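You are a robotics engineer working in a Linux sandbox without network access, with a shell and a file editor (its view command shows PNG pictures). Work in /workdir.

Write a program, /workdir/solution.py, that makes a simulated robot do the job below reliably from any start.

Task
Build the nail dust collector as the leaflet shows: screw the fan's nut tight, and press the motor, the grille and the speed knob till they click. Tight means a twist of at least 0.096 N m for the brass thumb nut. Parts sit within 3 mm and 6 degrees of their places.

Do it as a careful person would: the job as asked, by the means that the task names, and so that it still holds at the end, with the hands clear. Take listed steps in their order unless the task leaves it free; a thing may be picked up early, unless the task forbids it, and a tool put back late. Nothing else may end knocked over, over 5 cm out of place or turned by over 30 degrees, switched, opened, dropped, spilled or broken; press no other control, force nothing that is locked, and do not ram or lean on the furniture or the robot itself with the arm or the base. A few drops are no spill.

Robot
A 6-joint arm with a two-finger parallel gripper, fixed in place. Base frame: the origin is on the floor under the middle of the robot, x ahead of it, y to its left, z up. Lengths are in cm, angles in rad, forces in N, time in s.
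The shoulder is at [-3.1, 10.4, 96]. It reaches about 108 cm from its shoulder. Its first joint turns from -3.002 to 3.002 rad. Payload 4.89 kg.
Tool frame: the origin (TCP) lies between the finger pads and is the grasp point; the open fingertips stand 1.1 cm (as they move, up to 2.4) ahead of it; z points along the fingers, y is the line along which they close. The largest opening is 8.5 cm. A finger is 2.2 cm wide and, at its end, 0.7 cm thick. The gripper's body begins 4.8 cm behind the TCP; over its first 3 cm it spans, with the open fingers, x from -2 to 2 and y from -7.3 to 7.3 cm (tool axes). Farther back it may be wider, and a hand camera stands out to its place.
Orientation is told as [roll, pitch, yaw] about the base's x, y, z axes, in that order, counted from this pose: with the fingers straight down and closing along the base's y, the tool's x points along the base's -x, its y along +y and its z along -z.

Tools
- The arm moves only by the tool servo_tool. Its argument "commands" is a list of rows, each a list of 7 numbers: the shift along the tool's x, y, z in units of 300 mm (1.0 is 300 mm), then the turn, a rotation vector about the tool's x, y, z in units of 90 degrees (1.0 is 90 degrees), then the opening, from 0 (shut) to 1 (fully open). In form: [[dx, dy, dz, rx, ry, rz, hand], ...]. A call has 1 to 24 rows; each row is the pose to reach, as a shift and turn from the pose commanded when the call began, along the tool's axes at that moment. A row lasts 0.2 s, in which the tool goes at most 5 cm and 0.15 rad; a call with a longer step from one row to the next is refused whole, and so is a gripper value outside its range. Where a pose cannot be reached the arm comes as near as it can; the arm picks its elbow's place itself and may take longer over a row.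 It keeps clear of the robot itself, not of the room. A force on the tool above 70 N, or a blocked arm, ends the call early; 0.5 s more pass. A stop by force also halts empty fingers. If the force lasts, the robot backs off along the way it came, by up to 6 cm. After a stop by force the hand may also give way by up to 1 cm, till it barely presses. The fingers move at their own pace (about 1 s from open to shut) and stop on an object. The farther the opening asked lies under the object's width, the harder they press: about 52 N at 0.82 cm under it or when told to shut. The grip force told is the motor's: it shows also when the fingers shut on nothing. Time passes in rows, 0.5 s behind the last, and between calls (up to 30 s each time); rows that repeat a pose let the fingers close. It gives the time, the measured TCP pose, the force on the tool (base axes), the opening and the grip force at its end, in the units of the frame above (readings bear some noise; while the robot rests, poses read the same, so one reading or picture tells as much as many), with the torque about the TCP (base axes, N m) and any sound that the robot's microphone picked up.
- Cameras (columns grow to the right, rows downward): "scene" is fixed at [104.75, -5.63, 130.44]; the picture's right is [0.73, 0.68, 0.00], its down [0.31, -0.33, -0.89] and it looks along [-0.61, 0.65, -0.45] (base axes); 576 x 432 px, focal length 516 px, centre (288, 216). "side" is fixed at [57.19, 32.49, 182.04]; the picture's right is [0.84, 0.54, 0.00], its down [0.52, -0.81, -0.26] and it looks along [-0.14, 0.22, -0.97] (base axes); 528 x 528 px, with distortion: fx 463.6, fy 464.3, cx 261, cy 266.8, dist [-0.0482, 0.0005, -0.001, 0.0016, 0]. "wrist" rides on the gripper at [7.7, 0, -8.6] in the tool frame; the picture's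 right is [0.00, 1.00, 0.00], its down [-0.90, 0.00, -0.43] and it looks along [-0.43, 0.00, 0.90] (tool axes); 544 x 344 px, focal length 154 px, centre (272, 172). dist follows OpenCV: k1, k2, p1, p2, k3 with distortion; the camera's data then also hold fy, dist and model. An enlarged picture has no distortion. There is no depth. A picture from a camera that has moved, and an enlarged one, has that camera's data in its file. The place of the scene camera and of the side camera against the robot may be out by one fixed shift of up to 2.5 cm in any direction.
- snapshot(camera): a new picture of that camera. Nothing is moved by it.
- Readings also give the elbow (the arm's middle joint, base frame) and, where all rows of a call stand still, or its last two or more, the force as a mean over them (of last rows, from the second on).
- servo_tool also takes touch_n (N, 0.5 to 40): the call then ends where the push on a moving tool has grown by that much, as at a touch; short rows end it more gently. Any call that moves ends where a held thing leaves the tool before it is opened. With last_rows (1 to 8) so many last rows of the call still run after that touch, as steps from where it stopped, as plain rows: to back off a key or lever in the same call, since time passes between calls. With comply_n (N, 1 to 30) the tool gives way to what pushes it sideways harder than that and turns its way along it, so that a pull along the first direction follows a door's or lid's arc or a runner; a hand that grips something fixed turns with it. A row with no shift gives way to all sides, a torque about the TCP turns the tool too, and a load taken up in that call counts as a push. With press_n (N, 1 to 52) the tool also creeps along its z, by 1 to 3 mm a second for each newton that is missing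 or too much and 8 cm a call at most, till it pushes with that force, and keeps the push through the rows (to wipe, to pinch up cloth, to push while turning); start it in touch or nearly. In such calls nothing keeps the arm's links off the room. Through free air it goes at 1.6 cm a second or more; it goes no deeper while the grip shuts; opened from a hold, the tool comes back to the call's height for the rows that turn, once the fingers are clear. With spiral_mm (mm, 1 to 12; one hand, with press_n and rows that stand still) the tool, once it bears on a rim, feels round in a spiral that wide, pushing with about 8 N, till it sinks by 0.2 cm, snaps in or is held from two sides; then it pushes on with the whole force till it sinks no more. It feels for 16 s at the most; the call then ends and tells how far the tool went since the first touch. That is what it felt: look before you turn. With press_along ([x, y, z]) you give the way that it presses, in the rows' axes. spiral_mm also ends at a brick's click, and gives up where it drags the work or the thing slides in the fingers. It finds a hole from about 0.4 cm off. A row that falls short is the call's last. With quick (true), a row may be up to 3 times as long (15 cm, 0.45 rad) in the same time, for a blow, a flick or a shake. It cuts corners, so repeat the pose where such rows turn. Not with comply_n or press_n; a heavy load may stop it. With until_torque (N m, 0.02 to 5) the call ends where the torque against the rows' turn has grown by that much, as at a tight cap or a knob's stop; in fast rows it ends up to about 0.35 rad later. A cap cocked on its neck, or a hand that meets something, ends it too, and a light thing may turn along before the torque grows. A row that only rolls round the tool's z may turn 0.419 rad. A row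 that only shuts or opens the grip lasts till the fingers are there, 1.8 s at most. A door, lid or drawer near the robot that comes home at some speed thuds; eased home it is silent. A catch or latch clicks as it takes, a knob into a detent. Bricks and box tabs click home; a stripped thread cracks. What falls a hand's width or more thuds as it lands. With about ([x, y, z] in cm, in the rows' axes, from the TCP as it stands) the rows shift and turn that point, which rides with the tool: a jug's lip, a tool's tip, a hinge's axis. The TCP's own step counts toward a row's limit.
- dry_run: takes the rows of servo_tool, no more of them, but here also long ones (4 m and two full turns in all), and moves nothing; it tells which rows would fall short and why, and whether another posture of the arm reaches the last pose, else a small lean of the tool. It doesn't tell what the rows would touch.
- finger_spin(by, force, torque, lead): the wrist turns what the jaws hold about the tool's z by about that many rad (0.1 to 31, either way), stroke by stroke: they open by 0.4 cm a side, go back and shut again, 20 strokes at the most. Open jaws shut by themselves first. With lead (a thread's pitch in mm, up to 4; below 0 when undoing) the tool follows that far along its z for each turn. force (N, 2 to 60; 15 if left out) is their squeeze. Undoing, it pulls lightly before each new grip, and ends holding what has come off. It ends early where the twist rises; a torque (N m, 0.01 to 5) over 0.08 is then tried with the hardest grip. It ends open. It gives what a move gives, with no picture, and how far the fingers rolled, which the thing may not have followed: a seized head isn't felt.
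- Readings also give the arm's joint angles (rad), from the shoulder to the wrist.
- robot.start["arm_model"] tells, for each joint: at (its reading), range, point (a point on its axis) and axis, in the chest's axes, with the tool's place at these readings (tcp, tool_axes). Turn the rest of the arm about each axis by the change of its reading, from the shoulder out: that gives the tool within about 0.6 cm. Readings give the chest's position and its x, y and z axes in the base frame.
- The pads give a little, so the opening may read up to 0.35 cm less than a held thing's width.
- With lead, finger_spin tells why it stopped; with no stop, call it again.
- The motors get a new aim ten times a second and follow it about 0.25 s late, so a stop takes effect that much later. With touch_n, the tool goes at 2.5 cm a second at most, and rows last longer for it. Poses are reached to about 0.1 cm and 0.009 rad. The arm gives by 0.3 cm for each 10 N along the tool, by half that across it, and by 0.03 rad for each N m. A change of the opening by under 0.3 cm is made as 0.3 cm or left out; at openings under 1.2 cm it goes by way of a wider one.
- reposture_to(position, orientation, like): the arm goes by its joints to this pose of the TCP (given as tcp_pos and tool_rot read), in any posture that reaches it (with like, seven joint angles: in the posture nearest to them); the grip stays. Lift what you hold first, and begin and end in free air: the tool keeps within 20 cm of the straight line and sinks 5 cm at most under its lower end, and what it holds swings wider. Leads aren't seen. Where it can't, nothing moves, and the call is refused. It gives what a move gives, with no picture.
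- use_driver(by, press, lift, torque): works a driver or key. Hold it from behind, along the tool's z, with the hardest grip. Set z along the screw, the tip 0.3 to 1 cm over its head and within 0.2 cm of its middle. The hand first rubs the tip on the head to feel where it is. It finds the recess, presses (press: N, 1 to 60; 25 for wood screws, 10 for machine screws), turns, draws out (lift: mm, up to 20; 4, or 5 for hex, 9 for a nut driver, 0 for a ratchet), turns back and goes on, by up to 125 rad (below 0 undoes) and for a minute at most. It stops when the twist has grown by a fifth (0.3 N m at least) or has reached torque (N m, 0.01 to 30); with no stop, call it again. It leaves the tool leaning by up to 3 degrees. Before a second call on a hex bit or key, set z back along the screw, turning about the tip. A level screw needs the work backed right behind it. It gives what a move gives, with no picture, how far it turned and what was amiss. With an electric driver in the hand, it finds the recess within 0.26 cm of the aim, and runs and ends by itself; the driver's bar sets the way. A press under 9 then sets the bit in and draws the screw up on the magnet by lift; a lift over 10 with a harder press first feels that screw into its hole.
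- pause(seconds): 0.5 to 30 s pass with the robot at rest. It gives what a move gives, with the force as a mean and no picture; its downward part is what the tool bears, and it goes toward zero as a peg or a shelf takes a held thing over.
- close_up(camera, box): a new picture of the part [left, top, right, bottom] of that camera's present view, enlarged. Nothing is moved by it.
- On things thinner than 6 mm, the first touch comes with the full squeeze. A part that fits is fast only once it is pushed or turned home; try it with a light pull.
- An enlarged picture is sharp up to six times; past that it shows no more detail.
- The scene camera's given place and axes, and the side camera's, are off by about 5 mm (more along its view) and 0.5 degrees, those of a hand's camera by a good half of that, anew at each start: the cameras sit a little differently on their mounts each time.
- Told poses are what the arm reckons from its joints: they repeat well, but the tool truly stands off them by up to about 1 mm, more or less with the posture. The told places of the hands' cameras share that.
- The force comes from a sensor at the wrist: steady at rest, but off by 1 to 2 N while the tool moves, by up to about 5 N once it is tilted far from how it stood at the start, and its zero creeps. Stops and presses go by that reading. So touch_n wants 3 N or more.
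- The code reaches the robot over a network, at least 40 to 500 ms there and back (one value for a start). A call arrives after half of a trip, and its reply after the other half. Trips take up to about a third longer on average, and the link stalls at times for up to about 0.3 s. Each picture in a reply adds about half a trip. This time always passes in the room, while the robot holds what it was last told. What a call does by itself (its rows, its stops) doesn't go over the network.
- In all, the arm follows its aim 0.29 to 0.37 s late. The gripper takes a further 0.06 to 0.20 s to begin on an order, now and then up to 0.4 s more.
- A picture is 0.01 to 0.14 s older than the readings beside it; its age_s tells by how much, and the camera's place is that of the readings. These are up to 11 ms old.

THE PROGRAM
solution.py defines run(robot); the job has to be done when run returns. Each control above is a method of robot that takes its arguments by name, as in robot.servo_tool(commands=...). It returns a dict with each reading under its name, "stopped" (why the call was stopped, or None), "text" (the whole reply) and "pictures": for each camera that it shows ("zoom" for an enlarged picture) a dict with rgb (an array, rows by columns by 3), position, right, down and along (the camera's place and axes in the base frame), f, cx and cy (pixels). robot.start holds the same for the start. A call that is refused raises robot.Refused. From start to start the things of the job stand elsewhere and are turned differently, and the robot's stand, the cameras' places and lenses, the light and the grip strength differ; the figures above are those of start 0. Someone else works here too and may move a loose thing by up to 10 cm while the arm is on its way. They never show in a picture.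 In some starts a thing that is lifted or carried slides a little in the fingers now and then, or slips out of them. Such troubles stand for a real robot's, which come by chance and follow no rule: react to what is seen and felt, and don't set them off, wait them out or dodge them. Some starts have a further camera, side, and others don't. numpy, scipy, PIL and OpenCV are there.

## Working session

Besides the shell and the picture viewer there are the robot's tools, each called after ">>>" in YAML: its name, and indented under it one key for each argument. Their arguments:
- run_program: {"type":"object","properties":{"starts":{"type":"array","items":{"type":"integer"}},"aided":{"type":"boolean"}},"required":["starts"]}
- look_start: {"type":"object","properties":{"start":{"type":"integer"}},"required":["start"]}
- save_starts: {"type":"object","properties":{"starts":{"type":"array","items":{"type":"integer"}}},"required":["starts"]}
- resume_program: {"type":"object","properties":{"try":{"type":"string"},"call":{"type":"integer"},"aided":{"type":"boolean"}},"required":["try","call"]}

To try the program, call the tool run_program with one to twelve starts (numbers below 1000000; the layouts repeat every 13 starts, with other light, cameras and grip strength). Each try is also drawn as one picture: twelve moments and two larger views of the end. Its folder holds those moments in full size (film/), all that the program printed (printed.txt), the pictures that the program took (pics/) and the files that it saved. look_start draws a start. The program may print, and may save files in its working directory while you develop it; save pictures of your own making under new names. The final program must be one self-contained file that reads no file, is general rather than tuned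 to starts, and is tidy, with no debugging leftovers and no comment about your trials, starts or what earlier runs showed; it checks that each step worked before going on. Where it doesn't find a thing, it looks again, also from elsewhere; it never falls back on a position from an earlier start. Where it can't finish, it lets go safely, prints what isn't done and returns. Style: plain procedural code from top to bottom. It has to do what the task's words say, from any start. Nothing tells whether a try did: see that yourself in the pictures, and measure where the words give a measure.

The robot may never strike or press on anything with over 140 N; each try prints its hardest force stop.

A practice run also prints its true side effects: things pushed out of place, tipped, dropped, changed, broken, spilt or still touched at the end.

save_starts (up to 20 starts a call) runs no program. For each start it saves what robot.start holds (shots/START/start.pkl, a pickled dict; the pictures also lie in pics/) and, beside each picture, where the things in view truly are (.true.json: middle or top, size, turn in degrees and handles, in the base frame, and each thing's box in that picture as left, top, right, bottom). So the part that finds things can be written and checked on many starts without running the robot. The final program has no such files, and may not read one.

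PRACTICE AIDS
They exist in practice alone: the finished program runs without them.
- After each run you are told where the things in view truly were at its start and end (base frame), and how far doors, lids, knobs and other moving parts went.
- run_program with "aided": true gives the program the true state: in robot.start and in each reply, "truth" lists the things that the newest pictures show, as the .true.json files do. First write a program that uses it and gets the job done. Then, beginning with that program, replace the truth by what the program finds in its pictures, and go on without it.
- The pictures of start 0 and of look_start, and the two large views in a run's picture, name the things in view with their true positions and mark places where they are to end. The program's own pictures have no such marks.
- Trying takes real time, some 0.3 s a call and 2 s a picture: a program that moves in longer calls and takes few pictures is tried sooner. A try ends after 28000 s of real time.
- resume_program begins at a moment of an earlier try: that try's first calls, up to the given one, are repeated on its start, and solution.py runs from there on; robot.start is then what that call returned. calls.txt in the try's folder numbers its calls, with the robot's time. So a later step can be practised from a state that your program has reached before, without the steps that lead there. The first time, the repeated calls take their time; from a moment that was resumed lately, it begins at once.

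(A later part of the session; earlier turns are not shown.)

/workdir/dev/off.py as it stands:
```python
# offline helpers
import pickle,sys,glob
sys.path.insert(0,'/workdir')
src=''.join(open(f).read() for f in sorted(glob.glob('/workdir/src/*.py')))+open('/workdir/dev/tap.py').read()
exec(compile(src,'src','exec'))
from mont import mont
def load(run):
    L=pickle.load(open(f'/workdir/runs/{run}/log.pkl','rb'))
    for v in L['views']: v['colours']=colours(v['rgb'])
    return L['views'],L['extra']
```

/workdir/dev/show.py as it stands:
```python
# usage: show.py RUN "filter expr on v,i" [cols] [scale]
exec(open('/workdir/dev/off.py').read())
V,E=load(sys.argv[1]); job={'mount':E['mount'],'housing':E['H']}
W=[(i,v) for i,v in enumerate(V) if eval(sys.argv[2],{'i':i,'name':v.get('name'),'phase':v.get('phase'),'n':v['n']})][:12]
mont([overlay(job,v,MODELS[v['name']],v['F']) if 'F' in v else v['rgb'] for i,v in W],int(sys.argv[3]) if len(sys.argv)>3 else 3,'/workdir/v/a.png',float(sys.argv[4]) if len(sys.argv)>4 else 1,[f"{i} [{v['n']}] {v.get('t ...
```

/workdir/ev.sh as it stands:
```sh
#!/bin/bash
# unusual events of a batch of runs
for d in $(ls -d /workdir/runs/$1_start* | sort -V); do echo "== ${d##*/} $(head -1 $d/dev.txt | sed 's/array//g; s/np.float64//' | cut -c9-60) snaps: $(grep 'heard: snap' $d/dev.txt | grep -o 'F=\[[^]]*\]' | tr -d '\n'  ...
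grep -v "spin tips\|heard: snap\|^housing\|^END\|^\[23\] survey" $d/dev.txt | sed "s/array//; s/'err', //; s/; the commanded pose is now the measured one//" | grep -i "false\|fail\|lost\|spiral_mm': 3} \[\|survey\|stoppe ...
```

>>> run_program:
  starts: [5,6,7,8,9,10,11,12]
  aided: true

```text
start 5: the program ran to its end; ended at 655 s after 262 calls; force stops 0; side effects: none; picture: runs/015_start5/film.png
truly, at the start (base frame, cm): fan wheel middle [15.3, 50.6, 75.5], turned -156.0 degrees; finger guard middle [71.0, 66.5, 75.5], turned 0.0 degrees; pleated filter middle [17.9, 74.9, 75.9], turned 101.0 degrees; wrist pad middle [40.1, 43.2, 76.0], turned -24.0 degrees; fan motor middle [32.6, 62.3, 76.3], turned 44.0 degrees; brass thumb nut middle [62.0, 43.5, 75.3], turned 54.0 degrees; top grille middle [76.3, 47.6, 75.8], turned 67.0 degrees; speed knob middle [62.8, 52.4, 75.7], turned 14.0 degrees; brown parts board middle [47.0, 58.5, 74.4], turned 0.0 degrees; dust collector housing middle [47.0, 63.4, 78.4], turned 0.0 degrees
truly, at the end (base frame, cm): fan wheel middle [47.0, 65.5, 78.1], turned -171.0 degrees; finger guard middle [47.0, 65.7, 80.8], turned 0.0 degrees; pleated filter middle [47.0, 65.7, 81.6], turned 56.0 degrees; wrist pad middle [47.0, 56.3, 81.5], turned 0.0 degrees; fan motor middle [47.0, 65.7, 77.6], turned 90.0 degrees; brass thumb nut middle [47.0, 65.7, 79.4], turned 73.0 degrees; top grille middle [47.0, 65.7, 82.1], turned 80.0 degrees; speed knob middle [55.2, 70.7, 82.0], turned 44.0 degrees; dust collector housing middle [47.0, 63.4, 78.4], turned 0.0 degrees; brown parts board middle [47.0, 58.5, 74.4], turned 0.0 degrees
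The dust collector is built. 261

start 6: the program ran to its end; ended at 580 s after 242 calls; force stops 0; side effects: none; picture: runs/015_start6/film.png
truly, at the start (base frame, cm): fan wheel middle [18.8, 45.5, 75.5], turned 50.0 degrees; finger guard middle [71.0, 66.5, 75.5], turned 0.0 degrees; pleated filter middle [22.6, 69.9, 76.0], turned 80.0 degrees; wrist pad middle [35.8, 46.0, 76.0], turned -157.0 degrees; fan motor middle [58.2, 48.0, 76.3], turned -79.0 degrees; brass thumb nut middle [57.0, 42.5, 75.1], turned 143.0 degrees; top grille middle [75.7, 48.7, 75.9], turned -38.0 degrees; speed knob middle [50.8, 46.2, 75.7], turned 115.0 degrees
truly, at the end (base frame, cm): fan wheel middle [47.0, 65.8, 78.1], turned 35.0 degrees; finger guard middle [47.1, 65.7, 80.8], turned 0.0 degrees; pleated filter middle [47.1, 65.7, 81.6], turned 70.0 degrees; wrist pad middle [47.1, 56.3, 81.5], turned 0.0 degrees; fan motor middle [47.0, 65.7, 77.6], turned 89.0 degrees; brass thumb nut middle [47.0, 65.7, 79.4], turned 91.0 degrees; top grille middle [47.0, 65.7, 82.1], turned -23.0 degrees; speed knob middle [55.3, 70.7, 82.0], turned 135.0 degrees; dust collector housing middle [47.0, 63.4, 78.4], turned 0.0 degrees; brown parts board middle [47.0, 58.5, 74.4], turned 0.0 degrees
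The dust collector is built. 241

start 7: the program ran to its end; ended at 135 s after 73 calls; force stops 0; side effects: none; picture: runs/015_start7/film.png
truly, at the start (base frame, cm): fan wheel middle [24.2, 54.7, 75.5], turned 54.0 degrees; finger guard middle [71.0, 76.5, 75.5], turned 0.0 degrees; pleated filter middle [23.6, 79.3, 76.0], turned -150.0 degrees; wrist pad middle [43.1, 58.6, 76.0], turned 171.0 degrees; fan motor middle [54.6, 52.2, 75.6], turned -144.0 degrees; brass thumb nut middle [61.9, 60.5, 75.3], turned -7.0 degrees; top grille middle [75.3, 56.2, 75.8], turned 163.0 degrees; speed knob middle [61.8, 68.0, 75.7], turned 0.0 degrees; brown parts board middle [47.0, 68.5, 74.4], turned 0.0 degrees; dust collector housing middle [47.0, 73.4, 78.4], turned 0.0 degrees
truly, at the end (base frame, cm): fan wheel middle [24.2, 54.7, 75.5], turned 54.0 degrees; finger guard middle [71.0, 76.5, 75.5], turned 0.0 degrees; pleated filter middle [23.6, 79.3, 76.0], turned -150.0 degrees; wrist pad middle [43.1, 58.6, 76.0], turned 171.0 degrees; fan motor middle [53.3, 51.8, 75.3], turned -154.0 degrees; brass thumb nut middle [61.9, 60.5, 75.3], turned -7.0 degrees; top grille middle [75.3, 56.2, 75.8], turned 163.0 degrees; speed knob middle [61.8, 68.0, 75.7], turned 0.0 degrees; dust collector housing middle [47.0, 73.4, 78.4], turned 0.0 degrees; brown parts board middle [47.0, 68.5, 74.4], turned 0.0 degrees; dust collector leaflet middle [53.7, 101.5, 87.3], turned 4.0 degrees
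Not done: fan motor, fan wheel, thumb nut, finger guard, filter, grille, speed knob, wrist pad. 72

start 8: the program ran to its end; ended at 568 s after 240 calls; force stops 0; side effects: none; picture: runs/015_start8/film.png
truly, at the start (base frame, cm): fan wheel middle [15.8, 54.5, 75.5], turned 45.0 degrees; finger guard middle [76.2, 73.5, 75.5], turned 16.0 degrees; pleated filter middle [20.9, 78.8, 76.0], turned -89.0 degrees; wrist pad middle [40.5, 57.3, 76.0], turned 3.0 degrees; fan motor middle [57.1, 54.9, 76.3], turned 59.0 degrees; brass thumb nut middle [38.4, 52.3, 75.0], turned 26.0 degrees; top grille middle [73.7, 56.3, 75.9], turned -66.0 degrees; speed knob middle [51.0, 60.4, 75.7], turned 150.0 degrees
truly, at the end (base frame, cm): fan wheel middle [46.9, 75.8, 78.1], turned 30.0 degrees; finger guard middle [47.1, 75.7, 80.8], turned 30.0 degrees; pleated filter middle [47.0, 75.7, 81.6], turned -104.0 degrees; wrist pad middle [47.0, 66.4, 81.5], turned 0.0 degrees; fan motor middle [47.0, 75.7, 77.6], turned 89.0 degrees; brass thumb nut middle [47.0, 75.7, 79.4], turned 5.0 degrees; top grille middle [47.0, 75.7, 82.1], turned -20.0 degrees; speed knob middle [55.2, 80.7, 82.0], turned 151.0 degrees; dust collector housing middle [47.0, 73.4, 78.4], turned 0.0 degrees; brown parts board middle [47.0, 68.5, 74.4], turned 0.0 degrees; dust collector leaflet middle [54.1, 101.6, 87.3], turned 7.0 degrees
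The dust collector is built. 239

start 9: the program ran to its end; ended at 634 s after 261 calls; force stops 0; side effects: none; picture: runs/015_start9/film.png
truly, at the start (base frame, cm): fan wheel middle [27.9, 48.0, 75.5], turned -87.0 degrees; finger guard middle [82.9, 71.1, 75.5], turned -93.0 degrees; pleated filter middle [32.3, 68.4, 76.0], turned -38.0 degrees; wrist pad middle [42.2, 45.2, 76.0], turned -48.0 degrees; fan motor middle [66.3, 62.7, 76.3], turned -23.0 degrees; brass thumb nut middle [64.8, 44.7, 75.3], turned 113.0 degrees; top grille middle [81.8, 49.0, 75.9], turned 115.0 degrees; speed knob middle [52.2, 47.6, 75.7], turned 11.0 degrees
truly, at the end (base frame, cm): fan wheel middle [52.2, 65.7, 78.1], turned -90.0 degrees; finger guard middle [52.0, 65.7, 80.8], turned -63.0 degrees; pleated filter middle [52.0, 65.7, 81.6], turned -53.0 degrees; wrist pad middle [52.0, 56.4, 81.5], turned 180.0 degrees; fan motor middle [52.0, 65.7, 77.6], turned 89.0 degrees; brass thumb nut middle [52.0, 65.7, 79.4], turned 136.0 degrees; top grille middle [52.0, 65.7, 82.1], turned 133.0 degrees; speed knob middle [60.2, 70.7, 82.0], turned 1.0 degrees; dust collector housing middle [52.0, 63.4, 78.4], turned 0.0 degrees; brown parts board middle [52.0, 58.5, 74.4], turned 0.0 degrees; dust collector leaflet middle [49.9, 91.2, 87.3], turned -9.0 degrees
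The dust collector is built. 260

start 10: the program ran to its end; ended at 473 s after 148 calls; force stops 0; side effects: none; picture: runs/015_start10/film.png
truly, at the start (base frame, cm): fan wheel middle [27.6, 47.4, 75.5], turned -147.0 degrees; finger guard middle [81.0, 66.5, 75.5], turned 0.0 degrees; pleated filter middle [30.8, 72.5, 76.0], turned -85.0 degrees; wrist pad middle [52.8, 49.2, 76.0], turned -179.0 degrees; fan motor middle [65.6, 40.5, 76.1], turned -72.0 degrees; brass thumb nut middle [42.6, 46.8, 75.3], turned 70.0 degrees; top grille middle [84.1, 49.4, 75.9], turned 118.0 degrees; speed knob middle [72.7, 50.5, 75.7], turned -90.0 degrees
truly, at the end (base frame, cm): fan wheel middle [57.1, 65.6, 78.1], turned -141.0 degrees; finger guard middle [60.6, 67.7, 82.0], turned -20.0 degrees; pleated filter middle [30.8, 72.5, 76.0], turned -85.0 degrees; wrist pad middle [52.8, 49.2, 76.0], turned -179.0 degrees; fan motor middle [57.0, 65.7, 77.6], turned -91.0 degrees; brass thumb nut middle [57.0, 65.7, 79.4], turned 89.0 degrees; top grille middle [84.1, 49.4, 75.9], turned 118.0 degrees; speed knob middle [72.7, 50.5, 75.7], turned -90.0 degrees; dust collector housing middle [57.0, 63.4, 78.4], turned 0.0 degrees; brown parts board middle [57.0, 58.5, 74.4], turned 0.0 degrees; dust collector leaflet middle [66.2, 90.3, 87.3], turned -11.0 degrees
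Not done: finger guard, filter, grille, speed knob, wrist pad. 147

start 11: the program ran to its end; ended at 571 s after 255 calls; force stops 0; side effects: none; picture: runs/015_start11/film.png
truly, at the start (base frame, cm): fan wheel middle [25.5, 52.4, 75.5], turned 60.0 degrees; finger guard middle [76.0, 71.5, 75.5], turned 0.0 degrees; pleated filter middle [33.1, 75.1, 76.0], turned 16.0 degrees; wrist pad middle [43.7, 51.7, 76.0], turned 39.0 degrees; fan motor middle [65.1, 56.3, 76.3], turned -154.0 degrees; brass thumb nut middle [63.0, 47.5, 75.1], turned -159.0 degrees; top grille middle [75.8, 55.7, 75.9], turned 0.0 degrees; speed knob middle [66.8, 63.0, 75.7], turned 0.0 degrees
truly, at the end (base frame, cm): fan wheel middle [52.0, 70.8, 78.1], turned 44.0 degrees; finger guard middle [52.1, 70.6, 80.8], turned 0.0 degrees; pleated filter middle [52.0, 70.6, 81.6], turned 1.0 degrees; wrist pad middle [52.0, 61.3, 81.5], turned 0.0 degrees; fan motor middle [52.0, 70.7, 77.6], turned -92.0 degrees; brass thumb nut middle [52.0, 70.7, 79.4], turned 155.0 degrees; top grille middle [52.0, 70.7, 82.1], turned 15.0 degrees; speed knob middle [60.2, 75.7, 82.0], turned 59.0 degrees; dust collector housing middle [52.0, 68.4, 78.4], turned 0.0 degrees; brown parts board middle [52.0, 63.5, 74.4], turned 0.0 degrees; dust collector leaflet middle [60.2, 96.1, 87.3], turned -4.0 degrees
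The dust collector is built. 254

start 12: the program ran to its end; ended at 690 s after 274 calls; force stops 0; side effects: none; picture: runs/015_start12/film.png
truly, at the start (base frame, cm): fan wheel middle [18.4, 44.4, 75.5], turned 53.0 degrees; finger guard middle [76.8, 63.7, 75.5], turned 94.0 degrees; pleated filter middle [16.4, 65.6, 76.0], turned -1.0 degrees; wrist pad middle [40.5, 42.3, 76.0], turned 3.0 degrees; fan motor middle [52.4, 36.6, 75.5], turned 26.0 degrees; brass thumb nut middle [28.4, 44.1, 75.3], turned 103.0 degrees; top grille middle [76.8, 42.8, 75.8], turned 48.0 degrees; speed knob middle [54.8, 44.0, 75.7], turned 45.0 degrees; dust collector housing middle [47.0, 58.4, 78.4], turned 0.0 degrees; brown parts board middle [47.0, 53.5, 74.4], turned 0.0 degrees
truly, at the end (base frame, cm): fan wheel middle [46.9, 60.8, 78.1], turned 38.0 degrees; finger guard middle [47.1, 60.7, 80.8], turned 94.0 degrees; pleated filter middle [47.0, 60.7, 81.6], turned -31.0 degrees; wrist pad middle [47.0, 51.4, 81.5], turned 0.0 degrees; fan motor middle [47.0, 60.7, 77.6], turned -179.0 degrees; brass thumb nut middle [47.0, 60.7, 79.4], turned 122.0 degrees; top grille middle [47.0, 60.7, 82.1], turned 76.0 degrees; speed knob middle [55.2, 65.7, 82.0], turned 0.0 degrees; dust collector housing middle [47.0, 58.4, 78.4], turned 0.0 degrees; brown parts board middle [47.0, 53.5, 74.4], turned 0.0 degrees; dust collector leaflet middle [48.9, 86.5, 87.3], turned 11.0 degrees
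The dust collector is built. 273
```

```bash
cd /workdir; ./ev.sh 015; sed -n 3,14p runs/015_start7/dev.txt | cut -c1-200; tail -16 runs/015_start10/dev.txt | cut -c1-200
```

```text
== 015_start5 (([46.93 , 65.678, 81.027]), (-0.0013), ([ 0.037,  0 snaps: F=[-1.6 -1.1 32. ]F=[-1.9 3.4 47.6]F=[-2. -0.2 17.1]
    [49] servo18  e=[-0.06 -0.02  0.05] a=0.008 F=[ 0.   1.  -0.5] w=0.0 heard: thud | stopped in row 18: the held thing left the tool
  [49] touch LOST
[53] motor look False q0.01 at [-17.98 -13.02  -4.75] slant 1.58 (([ 4.82, -2.87, -0.05]), 90)
[59] survey {}
  [254] press 7 {'spiral_mm': 3} [ 0.18 -9.29 -0.76] F [0.1 1.6 5.2]
== 015_start6 (([47.015, 65.721, 80.947]), (-0.0041), ([-0.009, -0 snaps: F=[-0.9 0.4 30.8]F=[-0.2 1.5 30.4]F=[-2.2 1.6 31.4]
  [142] pick FAILED preq 0.03 w 4.64
[146] filter look False q0.03 at [-24.43   4.13  -6.19] slant 0.00 (([-5.2 ,  7.85, -0.04]), 0)
[152] survey {}
  [234] press 7 {'spiral_mm': 3} [-0.1  -9.35 -0.86] F [-1.3  0.7  5.7]
== 015_start7 (([47.035, 75.679, 80.987]), (-0.0042), ([ 0.179,  0 snaps: 
[27] motor look False q0.24 at [  7.27 -23.27  -5.39] slant 1.44 (([ 1.45, -0.78,  0.28]), 103)
[35] survey {}
  [45] pick FAILED preq 0.83 w 5.57
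[49] motor look False q0.14 at [  9.55 -24.48  -5.  ] slant 1.78 (([1.32, 0.35, 0.24]), 112)
[55] survey {'knob': 2}
[59] motor look False q0.20 at [  8.56 -24.17  -5.22] slant 1.58 (([ 0.06, -0.07,  0.45]), 112)
[67] survey {}
[71] motor look False q0.17 at [  7.43 -24.29  -6.56] slant 0.03 (([ 0.99, -0.44,  1.27]), 112)
Not done: fan motor, fan wheel, thumb nut, finger guard, filter, grille, speed knob, wrist pad.
== 015_start8 (([47.032, 75.714, 80.957]), (-0.0045), ([ 0.282, -0 snaps: F=[-2.2 -1.3 31.9]F=[-1.1 2.5 29.8]F=[-0.4 1.5 16.2]
  [232] press 7 {'spiral_mm': 3} [ 0.32 -9.31 -0.61] F [-0.2  0.2  6.1]
== 015_start9 (([52.016, 65.694, 80.977]), (-0.0044), ([-0.199,  0 snaps: F=[-0.7 -0.2 31. ]F=[-1.1 0.4 29.5]F=[ 0.7 2.8 16.3]
    [142] servo14  e=[9.93 1.85 2.5 ] a=0.178 F=[ 1.5  0.4 -0.3] w=0.0 stopped in row 10: the held thing left the tool
  [142] touch LOST
[146] guard look False q0.01 at [30.95  5.57 -6.12] slant 0.00 (([13.89, -0.47,  0.11]), 0)
[152] survey {}
  [253] press 7 {'spiral_mm': 3} [ 0.3  -9.29 -0.58] F [ 0.2 -1.4  6.1]
== 015_start10 (([57.136, 65.63 , 81.007]), (-0.0027), ([ 0.045,  0 snaps: F=[-2. -1.1 31.3]
    [110] servo12  e=[ 0.03 -0.06  1.97] a=0.003 F=[-1.5 -0.9 -0.5] w=0.0 stopped in row 11: the held thing left the tool
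  [110] touch LOST
[114] guard look False q0.00 at [24.04  0.82 -6.09] slant 0.00 (([20.58, -1.31, -6.34]), 8)
[120] survey {'guard': 2}
[124] guard look False q0.33 at [-5.01 -0.42 -5.59] slant 0.02 (([-8.48, -2.46, -5.83]), 8)
[129] guard look False q0.17 at [8.2  0.36 0.  ] slant 0.02 (([ 4.75, -1.72, -0.24]), 8)
[137] survey {'guard': 2}
[141] guard look False q0.24 at [ 7.11  5.45 -0.14] slant 0.07 (([ 3.71,  3.36, -0.38]), 8)
[146] guard look False q0.33 at [-4.76 -0.57 -5.52] slant 0.10 (([-8.19, -2.7 , -5.76]), 8)
Not done: finger guard, filter, grille, speed knob, wrist pad.
== 015_start11 (([52.076, 70.639, 80.947]), (-0.0031), ([ 0.273,  0 snaps: F=[-1.6 -0.6 31. ]F=[-1.3 1.6 29.8]F=[ 0.3 1.9 15.6]
  [177] pick FAILED preq 0.20 w 5.4
[181] grille look False q0.20 at [ 23.85 -14.93  -6.21] slant 0.00 (([ 2.98,  0.83, -0.07]), 0)
[187] survey {}
  [247] press 7 {'spiral_mm': 3} [ 0.22 -9.32 -0.79] F [ 2.1 -0.4  5.7]
== 015_start12 (([47.016, 60.658, 80.937]), (-0.0027), ([-0.015, -0 snaps: F=[-3.9 -1.1 32. ]F=[-0.3 0.7 30. ]F=[-3. -0.1 32.1]
  [70] press 7 {'spiral_mm': 3} [ 0.02  0.01 -5.44] F [ 1.  -0.2  6. ]
  [234] press 7 {'spiral_mm': 3} [ 0.17 -9.22 -0.86] F [0.4 1.1 6. ]
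[27] motor look False q0.24 at [  7.27 -23.27  -5.39] slant 1.44 ('err', array([ 1.45, -0.78,  0.28]), 103)
[35] survey {}
[39] motor look True q0.81 at [  9.55 -24.48  -5.  ] slant 1.78 ('err', array([ 0.02,  0.05, -0.06]), 103)
  plan lean 18 roll 2.7 w 4.3 REST
  [45] pick FAILED preq 0.83 w 5.57
[49] motor look False q0.14 at [  9.55 -24.48  -5.  ] slant 1.78 ('err', array([1.32, 0.35, 0.24]), 112)
[55] survey {'knob': 2}
[59] motor look False q0.20 at [  8.56 -24.17  -5.22] slant 1.58 ('err', array([ 0.06, -0.07,  0.45]), 112)
[67] survey {}
[71] motor look False q0.17 at [  7.43 -24.29  -6.56] slant 0.03 ('err', array([ 0.99, -0.44,  1.27]), 112)
Not done: fan motor, fan wheel, thumb nut, finger guard, filter, grille, speed knob, wrist pad.
END [47.0, 73.4, 78.4]0.0 motor[  6.3  -23.88  -5.7 ]112 wheel[-22.8  -20.98  -5.5 ]0 nut[ 14.9  -15.18  -5.7 ]0 guard[24.    0.82 -5.5 ]0 filter[-23.4    3.62  -5.  ]0 grille[ 28.3  -19.48  -5.2 ]6 k
  [95] spin tips [-0.03   0.03  -1.793] fingers rolled: 0.017 | strokes: 2 | stopped: the twist at the wrist rose to the torque asked for
[100] nut look True q0.80 at [ 0.03  0.01 -2.16] slant 0.00 ('err', array([ 0.16, -0.06, -0.01]), 0)
[104] guard look True q0.92 at [24.04  0.82 -6.09] slant 0.00 ('err', array([ 0.18, -0.11,  0.16]), 0)
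  plan lean 28 roll -0.2 w 2.4 final
  [109] pick ok preq 0.82 w 2.38
    [110] servo12  e=[ 0.03 -0.06  1.97] a=0.003 F=[-1.5 -0.9 -0.5] w=0.0 stopped in row 11: the held thing left the tool; the commanded pose is now the measured one
  [110] touch LOST
[114] guard look False q0.00 at [24.04  0.82 -6.09] slant 0.00 ('err', array([20.58, -1.31, -6.34]), 8)
[120] survey {'guard': 2}
[124] guard look False q0.33 at [-5.01 -0.42 -5.59] slant 0.02 ('err', array([-8.48, -2.46, -5.83]), 8)
[129] guard look False q0.17 at [8.2  0.36 0.  ] slant 0.02 ('err', array([ 4.75, -1.72, -0.24]), 8)
[137] survey {'guard': 2}
[141] guard look False q0.24 at [ 7.11  5.45 -0.14] slant 0.07 ('err', array([ 3.71,  3.36, -0.38]), 8)
[146] guard look False q0.33 at [-4.76 -0.57 -5.52] slant 0.10 ('err', array([-8.19, -2.7 , -5.76]), 8)
Not done: finger guard, filter, grille, speed knob, wrist pad.
END [57.0, 63.4, 78.4]0.0 motor[ 0.    0.02 -3.4 ]0 wheel[ 0.1  -0.08 -2.9 ]0 nut[ 0.    0.02 -1.6 ]0 guard[3.6  2.02 1.  ]8 filter[-26.2    6.82  -5.  ]0 grille[ 27.1  -16.28  -5.1 ]0 knob[ 15.7  -15
```

```bash
cd /workdir; for s in 5 6 8 9 11 12; do tail -11 runs/015_start$s/dev.txt | grep -v "END\|built\|pick\|e=\[" | sed "s/array//; s/'err', //"| cut -c1-120; echo; done; python3 dev/show.py 015_start8 "name in('pad',) and n>222 or name=='knob' and phase in('pre','hand')" 3
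```

```text
[243] pad look True q0.81 at [ -6.87 -22.43  -6.33] slant 0.04 (([-0.11,  0.02, -0.05]), 0)
  plan lean 2 roll 1.2 w 3.4 final
  [250] hand q0.69 [-0.2   0.01  0.03] [ 0.01   0.009 -0.004]
  [252] touch [ 0.08 -9.29 -0.3 ] F [2.3 0.3 0. ]
  [253] press 7  [ 0.14 -9.27 -0.35] F [3.6 0.5 5.4]
  [254] press 7 {'spiral_mm': 3} [ 0.18 -9.29 -0.76] F [0.1 1.6 5.2]
[260] pad look True q0.86 at [-0.08 -9.32 -0.85] slant 0.00 (([-0.16,  0.06, -0.08]), 0)

[222] pad look True q0.94 at [-11.12 -19.78  -6.23] slant 0.00 (([ 0.02, -0.02, -0.04]), 0)
  plan lean 0 roll 0.4 w 3.4 final
  [230] hand q0.75 [-0.22  0.03  0.17] [-0.002  0.01   0.   ]
  [232] touch [ 0.04 -9.39 -0.19] F [0.3 0.4 0.3]
  [233] press 7  [-0.   -9.37 -0.31] F [-2.8 -0.5  5.8]
  [234] press 7 {'spiral_mm': 3} [-0.1  -9.35 -0.86] F [-1.3  0.7  5.7]
[240] pad look True q0.89 at [ 0.05 -9.37 -0.81] slant 0.00 (([-0.07,  0.05, -0.11]), 0)

[221] pad look True q0.88 at [ -6.46 -18.38  -6.22] slant 0.00 (([-0.01,  0.07, -0.01]), 0)
  plan lean 0 roll 0.8 w 3.4 final
  [228] hand q0.68 [-0.26  0.02  0.11] [ 0.002 -0.017  0.002]
  [230] touch [ 0.03 -9.32 -0.27] F [0.2 1.1 0.7]
  [231] press 7  [ 0.03 -9.31 -0.29] F [-0.4  0.   5.5]
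  [232] press 7 {'spiral_mm': 3} [ 0.32 -9.31 -0.61] F [-0.2  0.2  6.1]
[238] pad look True q0.87 at [-0.05 -9.29 -0.8 ] slant 0.00 (([-0.06,  0.02, -0.09]), 0)

[241] pad look True q0.78 at [ -9.74 -20.52  -6.21] slant 0.00 (([-0.01,  0.02,  0.02]), 0)
  plan lean 0 roll -1.7 w 3.4 final
  [249] hand q0.73 [-0.25  0.03  0.1 ] [ 0.    -0.033 -0.004]
  [251] touch [-0.01 -9.3  -0.31] F [ 0.5 -0.2  0.9]
  [252] press 7  [ 0.   -9.28 -0.34] F [-0.2 -1.2  6.1]
  [253] press 7 {'spiral_mm': 3} [ 0.3  -9.29 -0.58] F [ 0.2 -1.4  6.1]
[259] pad look True q0.94 at [-0.04 -9.28 -0.8 ] slant 0.00 (([-0.06,  0.01, -0.07]), 0)

[236] pad look True q0.77 at [ -8.21 -19.09  -6.26] slant 0.05 (([ 0.05, -0.1 , -0.06]), 0)
  plan lean 3 roll 0.1 w 3.4 final
  [243] hand q0.70 [-0.16  0.05  0.1 ] [-0.013  0.013 -0.004]
  [245] touch [ 0.12 -9.32 -0.23] F [2.8 0.4 1.6]
  [246] press 7  [ 0.11 -9.32 -0.25] F [3.6 0.6 5.5]
  [247] press 7 {'spiral_mm': 3} [ 0.22 -9.32 -0.79] F [ 2.1 -0.4  5.7]
[253] pad look True q0.90 at [-0.06 -9.33 -0.79] slant 0.00 (([-0.01,  0.01, -0.09]), 0)

  [249] touch [ 0.03 -9.28 -0.41] F [-0.9  1.5 -0.6]
  [250] press 7  [-0.03 -9.2  -0.67] F [-0.3  3.5  3.5]
[256] pad look True q0.91 at [-0.04 -9.06 -0.81] slant 0.13 (([-0.06,  0.04, -0.14]), 0)
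  plan lean 9 roll 0.6 w 3.4 final
  [263] hand q0.96 [-0.06 -0.04  0.12] [ 0.019 -0.001 -0.   ]
  [265] touch [-0.01 -9.22 -0.48] F [-0.6  3.2 -1.9]
  [266] press 7  [-0.   -9.19 -0.71] F [-1.4  3.4  3.9]
[272] pad look True q0.86 at [-0.01 -9.21 -0.81] slant 0.00 (([-0.02,  0.04, -0.12]), 0)
```

View /workdir/v/a.png

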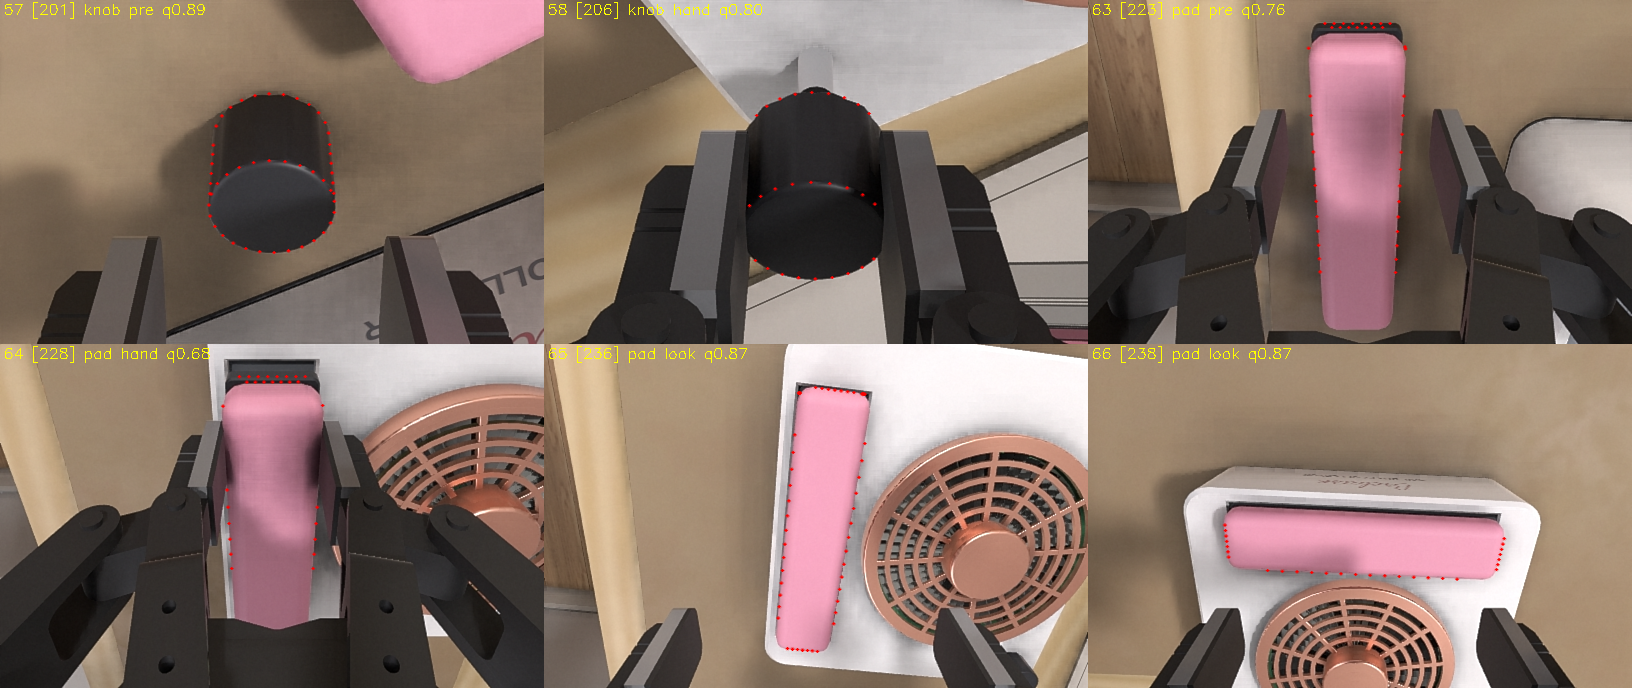

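```bash
cd /workdir && wc -l src/*.py && cat build.sh b.sh ev.sh && cat src/a_geometry.py src/b_models.py src/c_arm.py
```

```text
   75 src/a_geometry.py
  150 src/b_models.py
  113 src/c_arm.py
  180 src/d_vision.py
  223 src/e_finding.py
  186 src/f_planning.py
  137 src/g_handling.py
  133 src/h_job.py
 1197 total
#!/bin/bash
cd /workdir; cat src/*.py "$@" > solution.py; python3 -c "import ast;ast.parse(open('solution.py').read())"
#!/bin/bash
cd /workdir; ./build.sh dev/tap.py dev/truth.py dev/x_d.py
#!/bin/bash
# unusual events of a batch of runs
for d in $(ls -d /workdir/runs/$1_start* | sort -V); do echo "== ${d##*/} $(head -1 $d/dev.txt | sed 's/array//g; s/np.float64//' | cut -c9-60) snaps: $(grep 'heard: snap' $d/dev.txt | grep -o 'F=\[[^]]*\]' | tr -d '\n' | tr -s ' ')"
grep -v "spin tips\|heard: snap\|^housing\|^END\|^\[23\] survey" $d/dev.txt | sed "s/array//; s/'err', //; s/; the commanded pose is now the measured one//" | grep -i "false\|fail\|lost\|spiral_mm': 3} \[\|survey\|stopped\|heard\|Not done\|error\|None" | grep -v "spiral_mm': 3} e=" | cut -c1-${2:-150} | head -${3:-12}; done
"""Builds the nail dust collector: motor, fan wheel, nut, guard, filter, grille, knob, wrist pad.

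Lengths are in cm, angles in rad. A pose is a 4 x 4 matrix. Everything is measured with the hand
camera by fitting the edges of simple models to enlarged pictures.
"""
import cv2
import numpy as np
from scipy.spatial.transform import Rotation


# ---------------------------------------------------------------- geometry

UP = np.array([0.0, 0.0, 1.0])
FINGERS_DOWN = np.diag([-1.0, 1.0, -1.0])


def rot(x=0.0, y=0.0, z=0.0):
    """Rotation matrix of a rotation vector."""
    return cv2.Rodrigues(np.array([x, y, z], float))[0]


def rotvec(matrix):
    return Rotation.from_matrix(matrix).as_rotvec()


def pose(position=(0, 0, 0), axes=np.eye(3)):
    result = np.eye(4)
    result[:3, :3], result[:3, 3] = axes, position
    return result


def inverse(frame):
    return pose(-frame[:3, 3] @ frame[:3, :3], frame[:3, :3].T)


def shifted(frame, shift):
    return pose(frame[:3, 3] + shift, frame[:3, :3])


def out_of(frame, points):
    """Points given in a frame, as seen from outside it."""
    return np.asarray(points, float) @ frame[:3, :3].T + frame[:3, 3]


def into(frame, points):
    return (np.asarray(points, float) - frame[:3, 3]) @ frame[:3, :3]


def length(vectors):
    return np.sqrt((np.asarray(vectors, float) ** 2).sum(-1))


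def unit(vectors):
    return vectors / np.maximum(length(vectors), 1e-9)[..., None]


def wrap(angle):
    return (angle + np.pi) % (2 * np.pi) - np.pi


def heading(angle):
    return np.array([np.cos(angle), np.sin(angle), 0.0])


def tilt_to(axis):
    """The rotation vector that turns the vertical into this axis by the shortest way."""
    sine = np.hypot(axis[0], axis[1])
    return np.array([-axis[1], axis[0], 0.0]) * np.arctan2(sine, axis[2]) / max(sine, 1e-9)


def slant(frame):
    """The angle between a frame's z and the vertical."""
    return np.arccos(np.clip(frame[2, 2], -1, 1))


# ---------------------------------------------------------------- models
# Colours are compared as (brightness, red against blue, purple against green), all logarithmic.
# The tone of an edge tells how the colour changes on the way out over it. ANY leaves that open,
# and NONE marks an edge that does not show.

ANY, NONE = (0, 0, 0), (np.nan,) * 3
DARK, BLACK, BLUE, GREEN = (0.7, 0.7, 0), (1, 0, 0), (0, 1, 0), (0, 0.7, 0.7)
YELLOW, PINK, WHITE = (0, -1, 0), (0, 0, -1), (-1, 0, 0)


def edge_samples(points, along, out, face_a, face_b, tone, crease, rounding=0.0):
    """Rows of: place, direction, way out, the two faces that meet, tone as outline, tone as crease, rounding."""
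    columns = [np.broadcast_to(column, np.shape(points)) for column in (points, along, out, face_a, face_b, tone, crease)]
    return np.hstack([*columns, np.full((len(points), 1), rounding)])


def circle(radius, z, centre=(0, 0)):
    count = int(18 + 8 * radius)
    angle = (np.arange(count) + 0.5) * 2 * np.pi / count
    out = np.stack([np.cos(angle), np.sin(angle), 0 * angle], 1)
    return radius * out + (*centre, z), np.cross(UP, out), out


def segment(start, end):
    start, end = np.array(start, float), np.array(end, float)
    count = int(3 + 3 * np.sqrt(length(end - start)))
    return start + np.linspace(0.12, 0.88, count)[:, None] * (end - start), unit(end - start)


def drum(radius, low, high, tone, centre=(0, 0), ends=(-1, 1)):
    """A solid cylinder along z, with the rims named in ends."""
    edges = []
    for end in ends:
        points, along, out = circle(radius, high if end > 0 else low, centre)
        edges.append(edge_samples(points, along, out + end * UP, out, end * UP, tone, ANY))
    return {"edges": edges, "drums": [(radius, low, high, np.array(centre, float), tone)]}


def hoop(inner, outer, low, high, tone):
    """A slim ring along z, through which one can see."""
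    edges = []
    for radius, side in ((inner, -1), (outer, 1)):
        for z, end in ((low, -1), (high, 1)):
            points, along, out = circle(radius, z)
            edges.append(edge_samples(points, along, side * out + end * UP, side * out, end * UP, tone, NONE))
    return {"edges": edges}


def block(low, high, tone, rounding=0.0):
    """A solid box between two corners, with its edges rounded by this radius."""
    corners, axes, edges = np.array([np.add(low, rounding), np.subtract(high, rounding)]), np.eye(3), []
    crease = NONE if rounding else ANY
    for i, j, k in ((0, 1, 2), (1, 2, 0), (2, 0, 1)):
        for a in (0, 1):
            for b in (0, 1):
                ends = corners.copy()
                ends[:, j], ends[:, k] = corners[a, j], corners[b, k]
                faces = (2 * a - 1) * axes[j], (2 * b - 1) * axes[k]
                edges.append(edge_samples(*segment(*ends), sum(faces), *faces, tone, crease, rounding))
    return {"edges": edges, "blocks": [corners]}


def ring_mark(radius, z, tone):
    """A circle on a face that looks up."""
    return {"edges": [edge_samples(*circle(radius, z), UP, UP, tone, tone)]}


def band_mark(radius, low, high, tone):
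    """A coloured band round a cylinder."""
    edges = []
    for z, way in ((low, -UP), (high, UP)):
        points, along, out = circle(radius, z)
        edges.append(edge_samples(points, along, way, out, out, tone, tone))
    return {"edges": edges}


def frame_mark(centre, half, tone):
    """A rectangle on a face that looks up."""
    edges = []
    for out in np.array([(1, 0, 0), (0, 1, 0), (-1, 0, 0), (0, -1, 0)]):
        middle, side = centre + out * (*half, 0), np.cross(UP, out) * (*half, 0)
        edges.append(edge_samples(*segment(middle - side, middle + side), out, UP, UP, tone, tone))
    return {"edges": edges}


def model(*pieces):
    joined = {key: [item for piece in pieces for item in piece.get(key, [])]
              for key in ("edges", "drums", "blocks")}
    return {**joined, "edges": np.vstack(joined["edges"])}


# The housing's frame lies in the middle of the well on the top face, with the wrist pad toward -y.
HOUSING_BOX = np.array([(-10.0, -11.5, -6.2), (10.0, 7.3, 0.0)])
WELL_RADIUS, LEDGE_RADIUS, LEDGE, WELL_FLOOR = 6.19, 5.67, -0.84, -5.56
RECESS, RECESS_HALF = np.array([0.0, -9.33, 0.0]), (7.54, 1.74)
PIN, FLAT_SPOT = np.array([8.28, 5.05, 0.0]), np.array([-7.6, -5.0, 0.0])
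BOARD_BOX = np.array([(-31.5, -22.7, -7.0), (31.5, 8.3, -6.2)])
HOUSING_TOP = [ring_mark(WELL_RADIUS, 0, BLACK), frame_mark(RECESS, RECESS_HALF, BLACK)]
HOUSING_FACE = model(*HOUSING_TOP, frame_mark((0, -2.1, 0), (10.0, 9.4), WHITE))
HOUSING = model(*HOUSING_TOP, ring_mark(LEDGE_RADIUS, LEDGE, WHITE),
                block((-1.91, -1.91, WELL_FLOOR), (1.91, 1.91, -5.0), BLACK))

# Each part's frame lies in the middle of its underside, with z along its axis.
MODELS = {
    "motor": model(block((-1.5, -1.5, 0), (1.5, 1.5, 0.7), DARK), drum(1.49, 0.7, 1.89, ANY, ends=(1,)),
                   band_mark(1.53, 1.03, 1.49, YELLOW), drum(0.39, 1.89, 3.56, ANY, ends=()),
                   drum(0.29, 3.56, 4.34, ANY, ends=(1,))),
    "wheel": model(hoop(5.05, 5.25, 0.38, 0.56, BLUE), drum(1.51, 0.65, 1.45, ANY, ends=(1,)),
                   ring_mark(0.42, 1.5, BLACK)),
    "nut": model(drum(1.13, 0.02, 1.02, YELLOW), ring_mark(0.41, 1.1, BLACK)),
    "guard": model(hoop(5.42, 6.01, 0.02, 0.24, ANY), hoop(3.3, 3.62, 0.02, 0.24, ANY),
                   drum(1.17, 0.25, 1.38, ANY, ends=(1,))),
    "filter": model(drum(6.07, 0.5, 1.1, GREEN, ends=(1,)), ring_mark(5.68, 1.1, np.negative(GREEN)),
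                    drum(1.72, 1.1, 2.35, GREEN, ends=(1,))),
    "grille": model(drum(6.64, 0.55, 0.92, PINK), ring_mark(5.79, 0.98, BLACK), drum(2.11, 1.1, 2.22, ANY, ends=(1,))),
    "knob": model(drum(1.07, 0, 1.85, DARK)),
    "pad": model(frame_mark((0, 0, 0), (7.39, 1.66), DARK), block((-7.5, -1.7, 0.38), (7.5, 1.7, 2.5), PINK, 0.46),
                 {"blocks": [np.array([(-7.39, -1.66, 0), (7.39, 1.66, 2.2)])]}),
}

# Name, half measures of the outline, height; width at the grip and the lowest height for the fingertips;
# place in the housing's frame, the number of ways round that the part fits there, and how far it slides in.
PARTS = {name: dict(zip(("label", "half", "height", "width", "tips", "seat", "ways", "entry"), row)) for name, row in {
    "motor": ("fan motor", (1.5, 1.5), 4.3, 2.96, 0.88, (0, 0, WELL_FLOOR), 4, 0.6),
    "wheel": ("fan wheel", (5.25,), 1.5, 2.88, 0.8, (0, 0, -3.7), 24, 2.45),
    "nut": ("thumb nut", (1.1,), 1.1, 2.18, 0.22, (0, 0, -2.2), 24, 0.95),
    "guard": ("finger guard", (6.0,), 1.5, 2.4, 0.45, (0, 0, -0.85), 24, 0.85),
    "filter": ("filter", (6.07,), 2.4, 3.4, 1.35, (0, 0, -0.55), 24, 0.6),
    "grille": ("grille", (6.6,), 2.2, 4.2, 1.3, (0, 0, 0), 24, 1.2),
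    "knob": ("speed knob", (1.05,), 1.9, 2.1, 0.6, PIN, 24, 1.0),
    "pad": ("wrist pad", (7.5, 1.7), 2.5, 3.4, 1.15, RECESS - (0, 0, 0.78), 2, 0.8),
}.items()}


def tip_reach(width):
    """How far the fingertips stand ahead of the TCP at this opening."""
    return np.sqrt(5.7 ** 2 - (width / 2 - 0.55) ** 2) - 3.25


def hand_model(width):
    """The parts of the gripper that the hand camera cannot see through."""
    half, tip = width / 2, tip_reach(width)
    pieces = [block((-2.1, -7.6, -15), (2.1, 7.6, -4.7), ANY)]
    for side in (1, -1):
        for inner, outer, end, depth in ((-0.1, 0.85, 0.05, 1.25), (0.5, 1.6, -0.6, 1.25), (-0.3, 3.2, -3.6, 1.5)):
            y = np.sort([side * (half + inner), side * (half + outer)])
            pieces.append(block((-depth, y[0], tip - 8), (depth, y[1], tip + end), ANY))
    return model(*pieces)


# ---------------------------------------------------------------- moving the arm

FULL_OPENING = 8.5


def arm_lengths(arm_model, chest):
    """The arm's measures, from the axes of its joints."""
    points = np.array(arm_model["point"] + [arm_model["tcp"]]) + chest
    sideways = np.array(arm_model["axis"][1])
    spans = [points[j] - points[i] for i, j in ((1, 3), (3, 4), (5, 6))]
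    upper, fore, wrist = (length(span - sideways * (span @ sideways)) for span in spans)
    hand = abs((points[7] - points[5]) @ np.array(arm_model["tool_axes"][2]))
    return {"base": points[0], "upper": upper, "fore": fore, "hand": hand,
            "wrist": abs(spans[2] @ np.array(arm_model["axis"][5])),
            "offset": (points[5] - points[0]) @ sideways}


def posture(job, tool):
    """How the arm stands at a tool pose: spare reach, the turn of the last joint, points of the wrist."""
    arm = job["arm"]
    wrist = tool[:3, 3] - arm["hand"] * tool[:3, 2]
    span = wrist - arm["base"]
    bearing = np.arctan2(span[1], span[0]) - np.arcsin(min(1, arm["offset"] / np.hypot(*span[:2])))
    sideways = heading(bearing + np.pi / 2)
    across = np.cross(tool[:3, 2], sideways)
    outward = unit(across)
    knuckle = wrist - arm["wrist"] * outward
    fore_end = knuckle - arm["offset"] * sideways
    roll = np.arctan2(tool[:3, 1] @ outward, -tool[:3, 0] @ outward)
    return {"spare": arm["upper"] + arm["fore"] - length(fore_end - arm["base"]), "roll": roll,
            "bearing": bearing, "bend": length(across), "links": np.array([wrist, knuckle, fore_end])}


def bearing_of(job, point):
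    """The direction from the robot to a point."""
    span = point[:2] - job["arm"]["base"][:2]
    return np.arctan2(span[1], span[0])


def within_reach(job, tool, spare=1.0):
    """The pose, drawn in toward the robot as far as the arm's length requires."""
    inward = -heading(bearing_of(job, tool[:3, 3]))
    for _ in range(4):
        tool = shifted(tool, inward * max(0, spare - posture(job, tool)["spare"]))
    return tool


def record(job, reply):
    """Keeps what a reply tells about the hand and what was heard."""
    job["tool"] = pose(reply["tcp_pos"], Rotation.from_euler("xyz", reply["tool_rot"]).as_matrix() @ FINGERS_DOWN)
    job["width"] = reply["gripper_width"]
    job["force"] = np.array(reply.get("mean force", reply["ft_force"]), float)
    heard = " ".join(line for line in reply["text"].splitlines() if line.startswith("heard"))
    job["clicks"] += "snap" in heard or "click" in heard
    job["pops"] += "pop" in heard
    return reply


def send(job, poses, **options):
    """Leads the tool through poses, reckoned from where it stands, with the opening in job["grip"]."""
    back = inverse(job["tool"])
    rows = []
    for step in poses:
        step = back @ step
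        row = [*step[:3, 3] / 30, *rotvec(step[:3, :3]) / (np.pi / 2), min(1, job["grip"] / FULL_OPENING)]
        rows.append([float(value) for value in row])
    return record(job, job["robot"].servo_tool(commands=rows, **options))


def attitude(job, tool):
    """The tool's tilt and its yaw, counted so that the last joint stays within its range."""
    tilt = tilt_to(-tool[:3, 2])
    level = rot(*-tilt) @ tool[:3, :3] @ FINGERS_DOWN
    bearing = posture(job, tool)["bearing"]
    return np.array([tilt[0], tilt[1], bearing + wrap(np.arctan2(level[1, 0], level[0, 0]) - bearing)])


def path(job, stops, pace):
    """Poses a row apart that lead through the stops. The last step is short, so that the arm lands exactly."""
    poses, start = [], job["tool"]
    for stop in stops:
        first, last = attitude(job, start), attitude(job, stop)
        way, turn = length(stop[:3, 3] - start[:3, 3]), length(last[:2] - first[:2]) + abs(last[2] - first[2])
        count = max(1, int(np.ceil(max(way / pace, turn / 0.135))))
        shares = list(np.arange(1, count + 1) / count)
        ending = 1 / max(way / 0.35, turn / 0.03, 1)
        if stop is stops[-1] and ending < 0.6 / count:
            shares.insert(-1, 1 - ending)
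        for share in shares:
            tilt_x, tilt_y, yaw = first + share * (last - first)
            poses.append(pose(start[:3, 3] + share * (stop[:3, 3] - start[:3, 3]),
                              rot(tilt_x, tilt_y) @ rot(z=yaw) @ FINGERS_DOWN))
        start = stop
    return poses


def move(job, *stops, pace=3.5, **options):
    """Moves in straight lines through the stops. Tells whether it got there without being stopped."""
    poses = [within_reach(job, step, 0.2) for step in path(job, stops, pace)]
    while poses:
        count = len(poses) if len(poses) <= 21 else 18
        batch, poses = poses[:count], poses[count:]
        reply = send(job, batch, **options)
        if reply["stopped"] or "out of reach" in reply["text"]:
            return False
    return True


def set_grip(job, width):
    job["grip"] = width
    return send(job, [job["tool"]] * 3)
```

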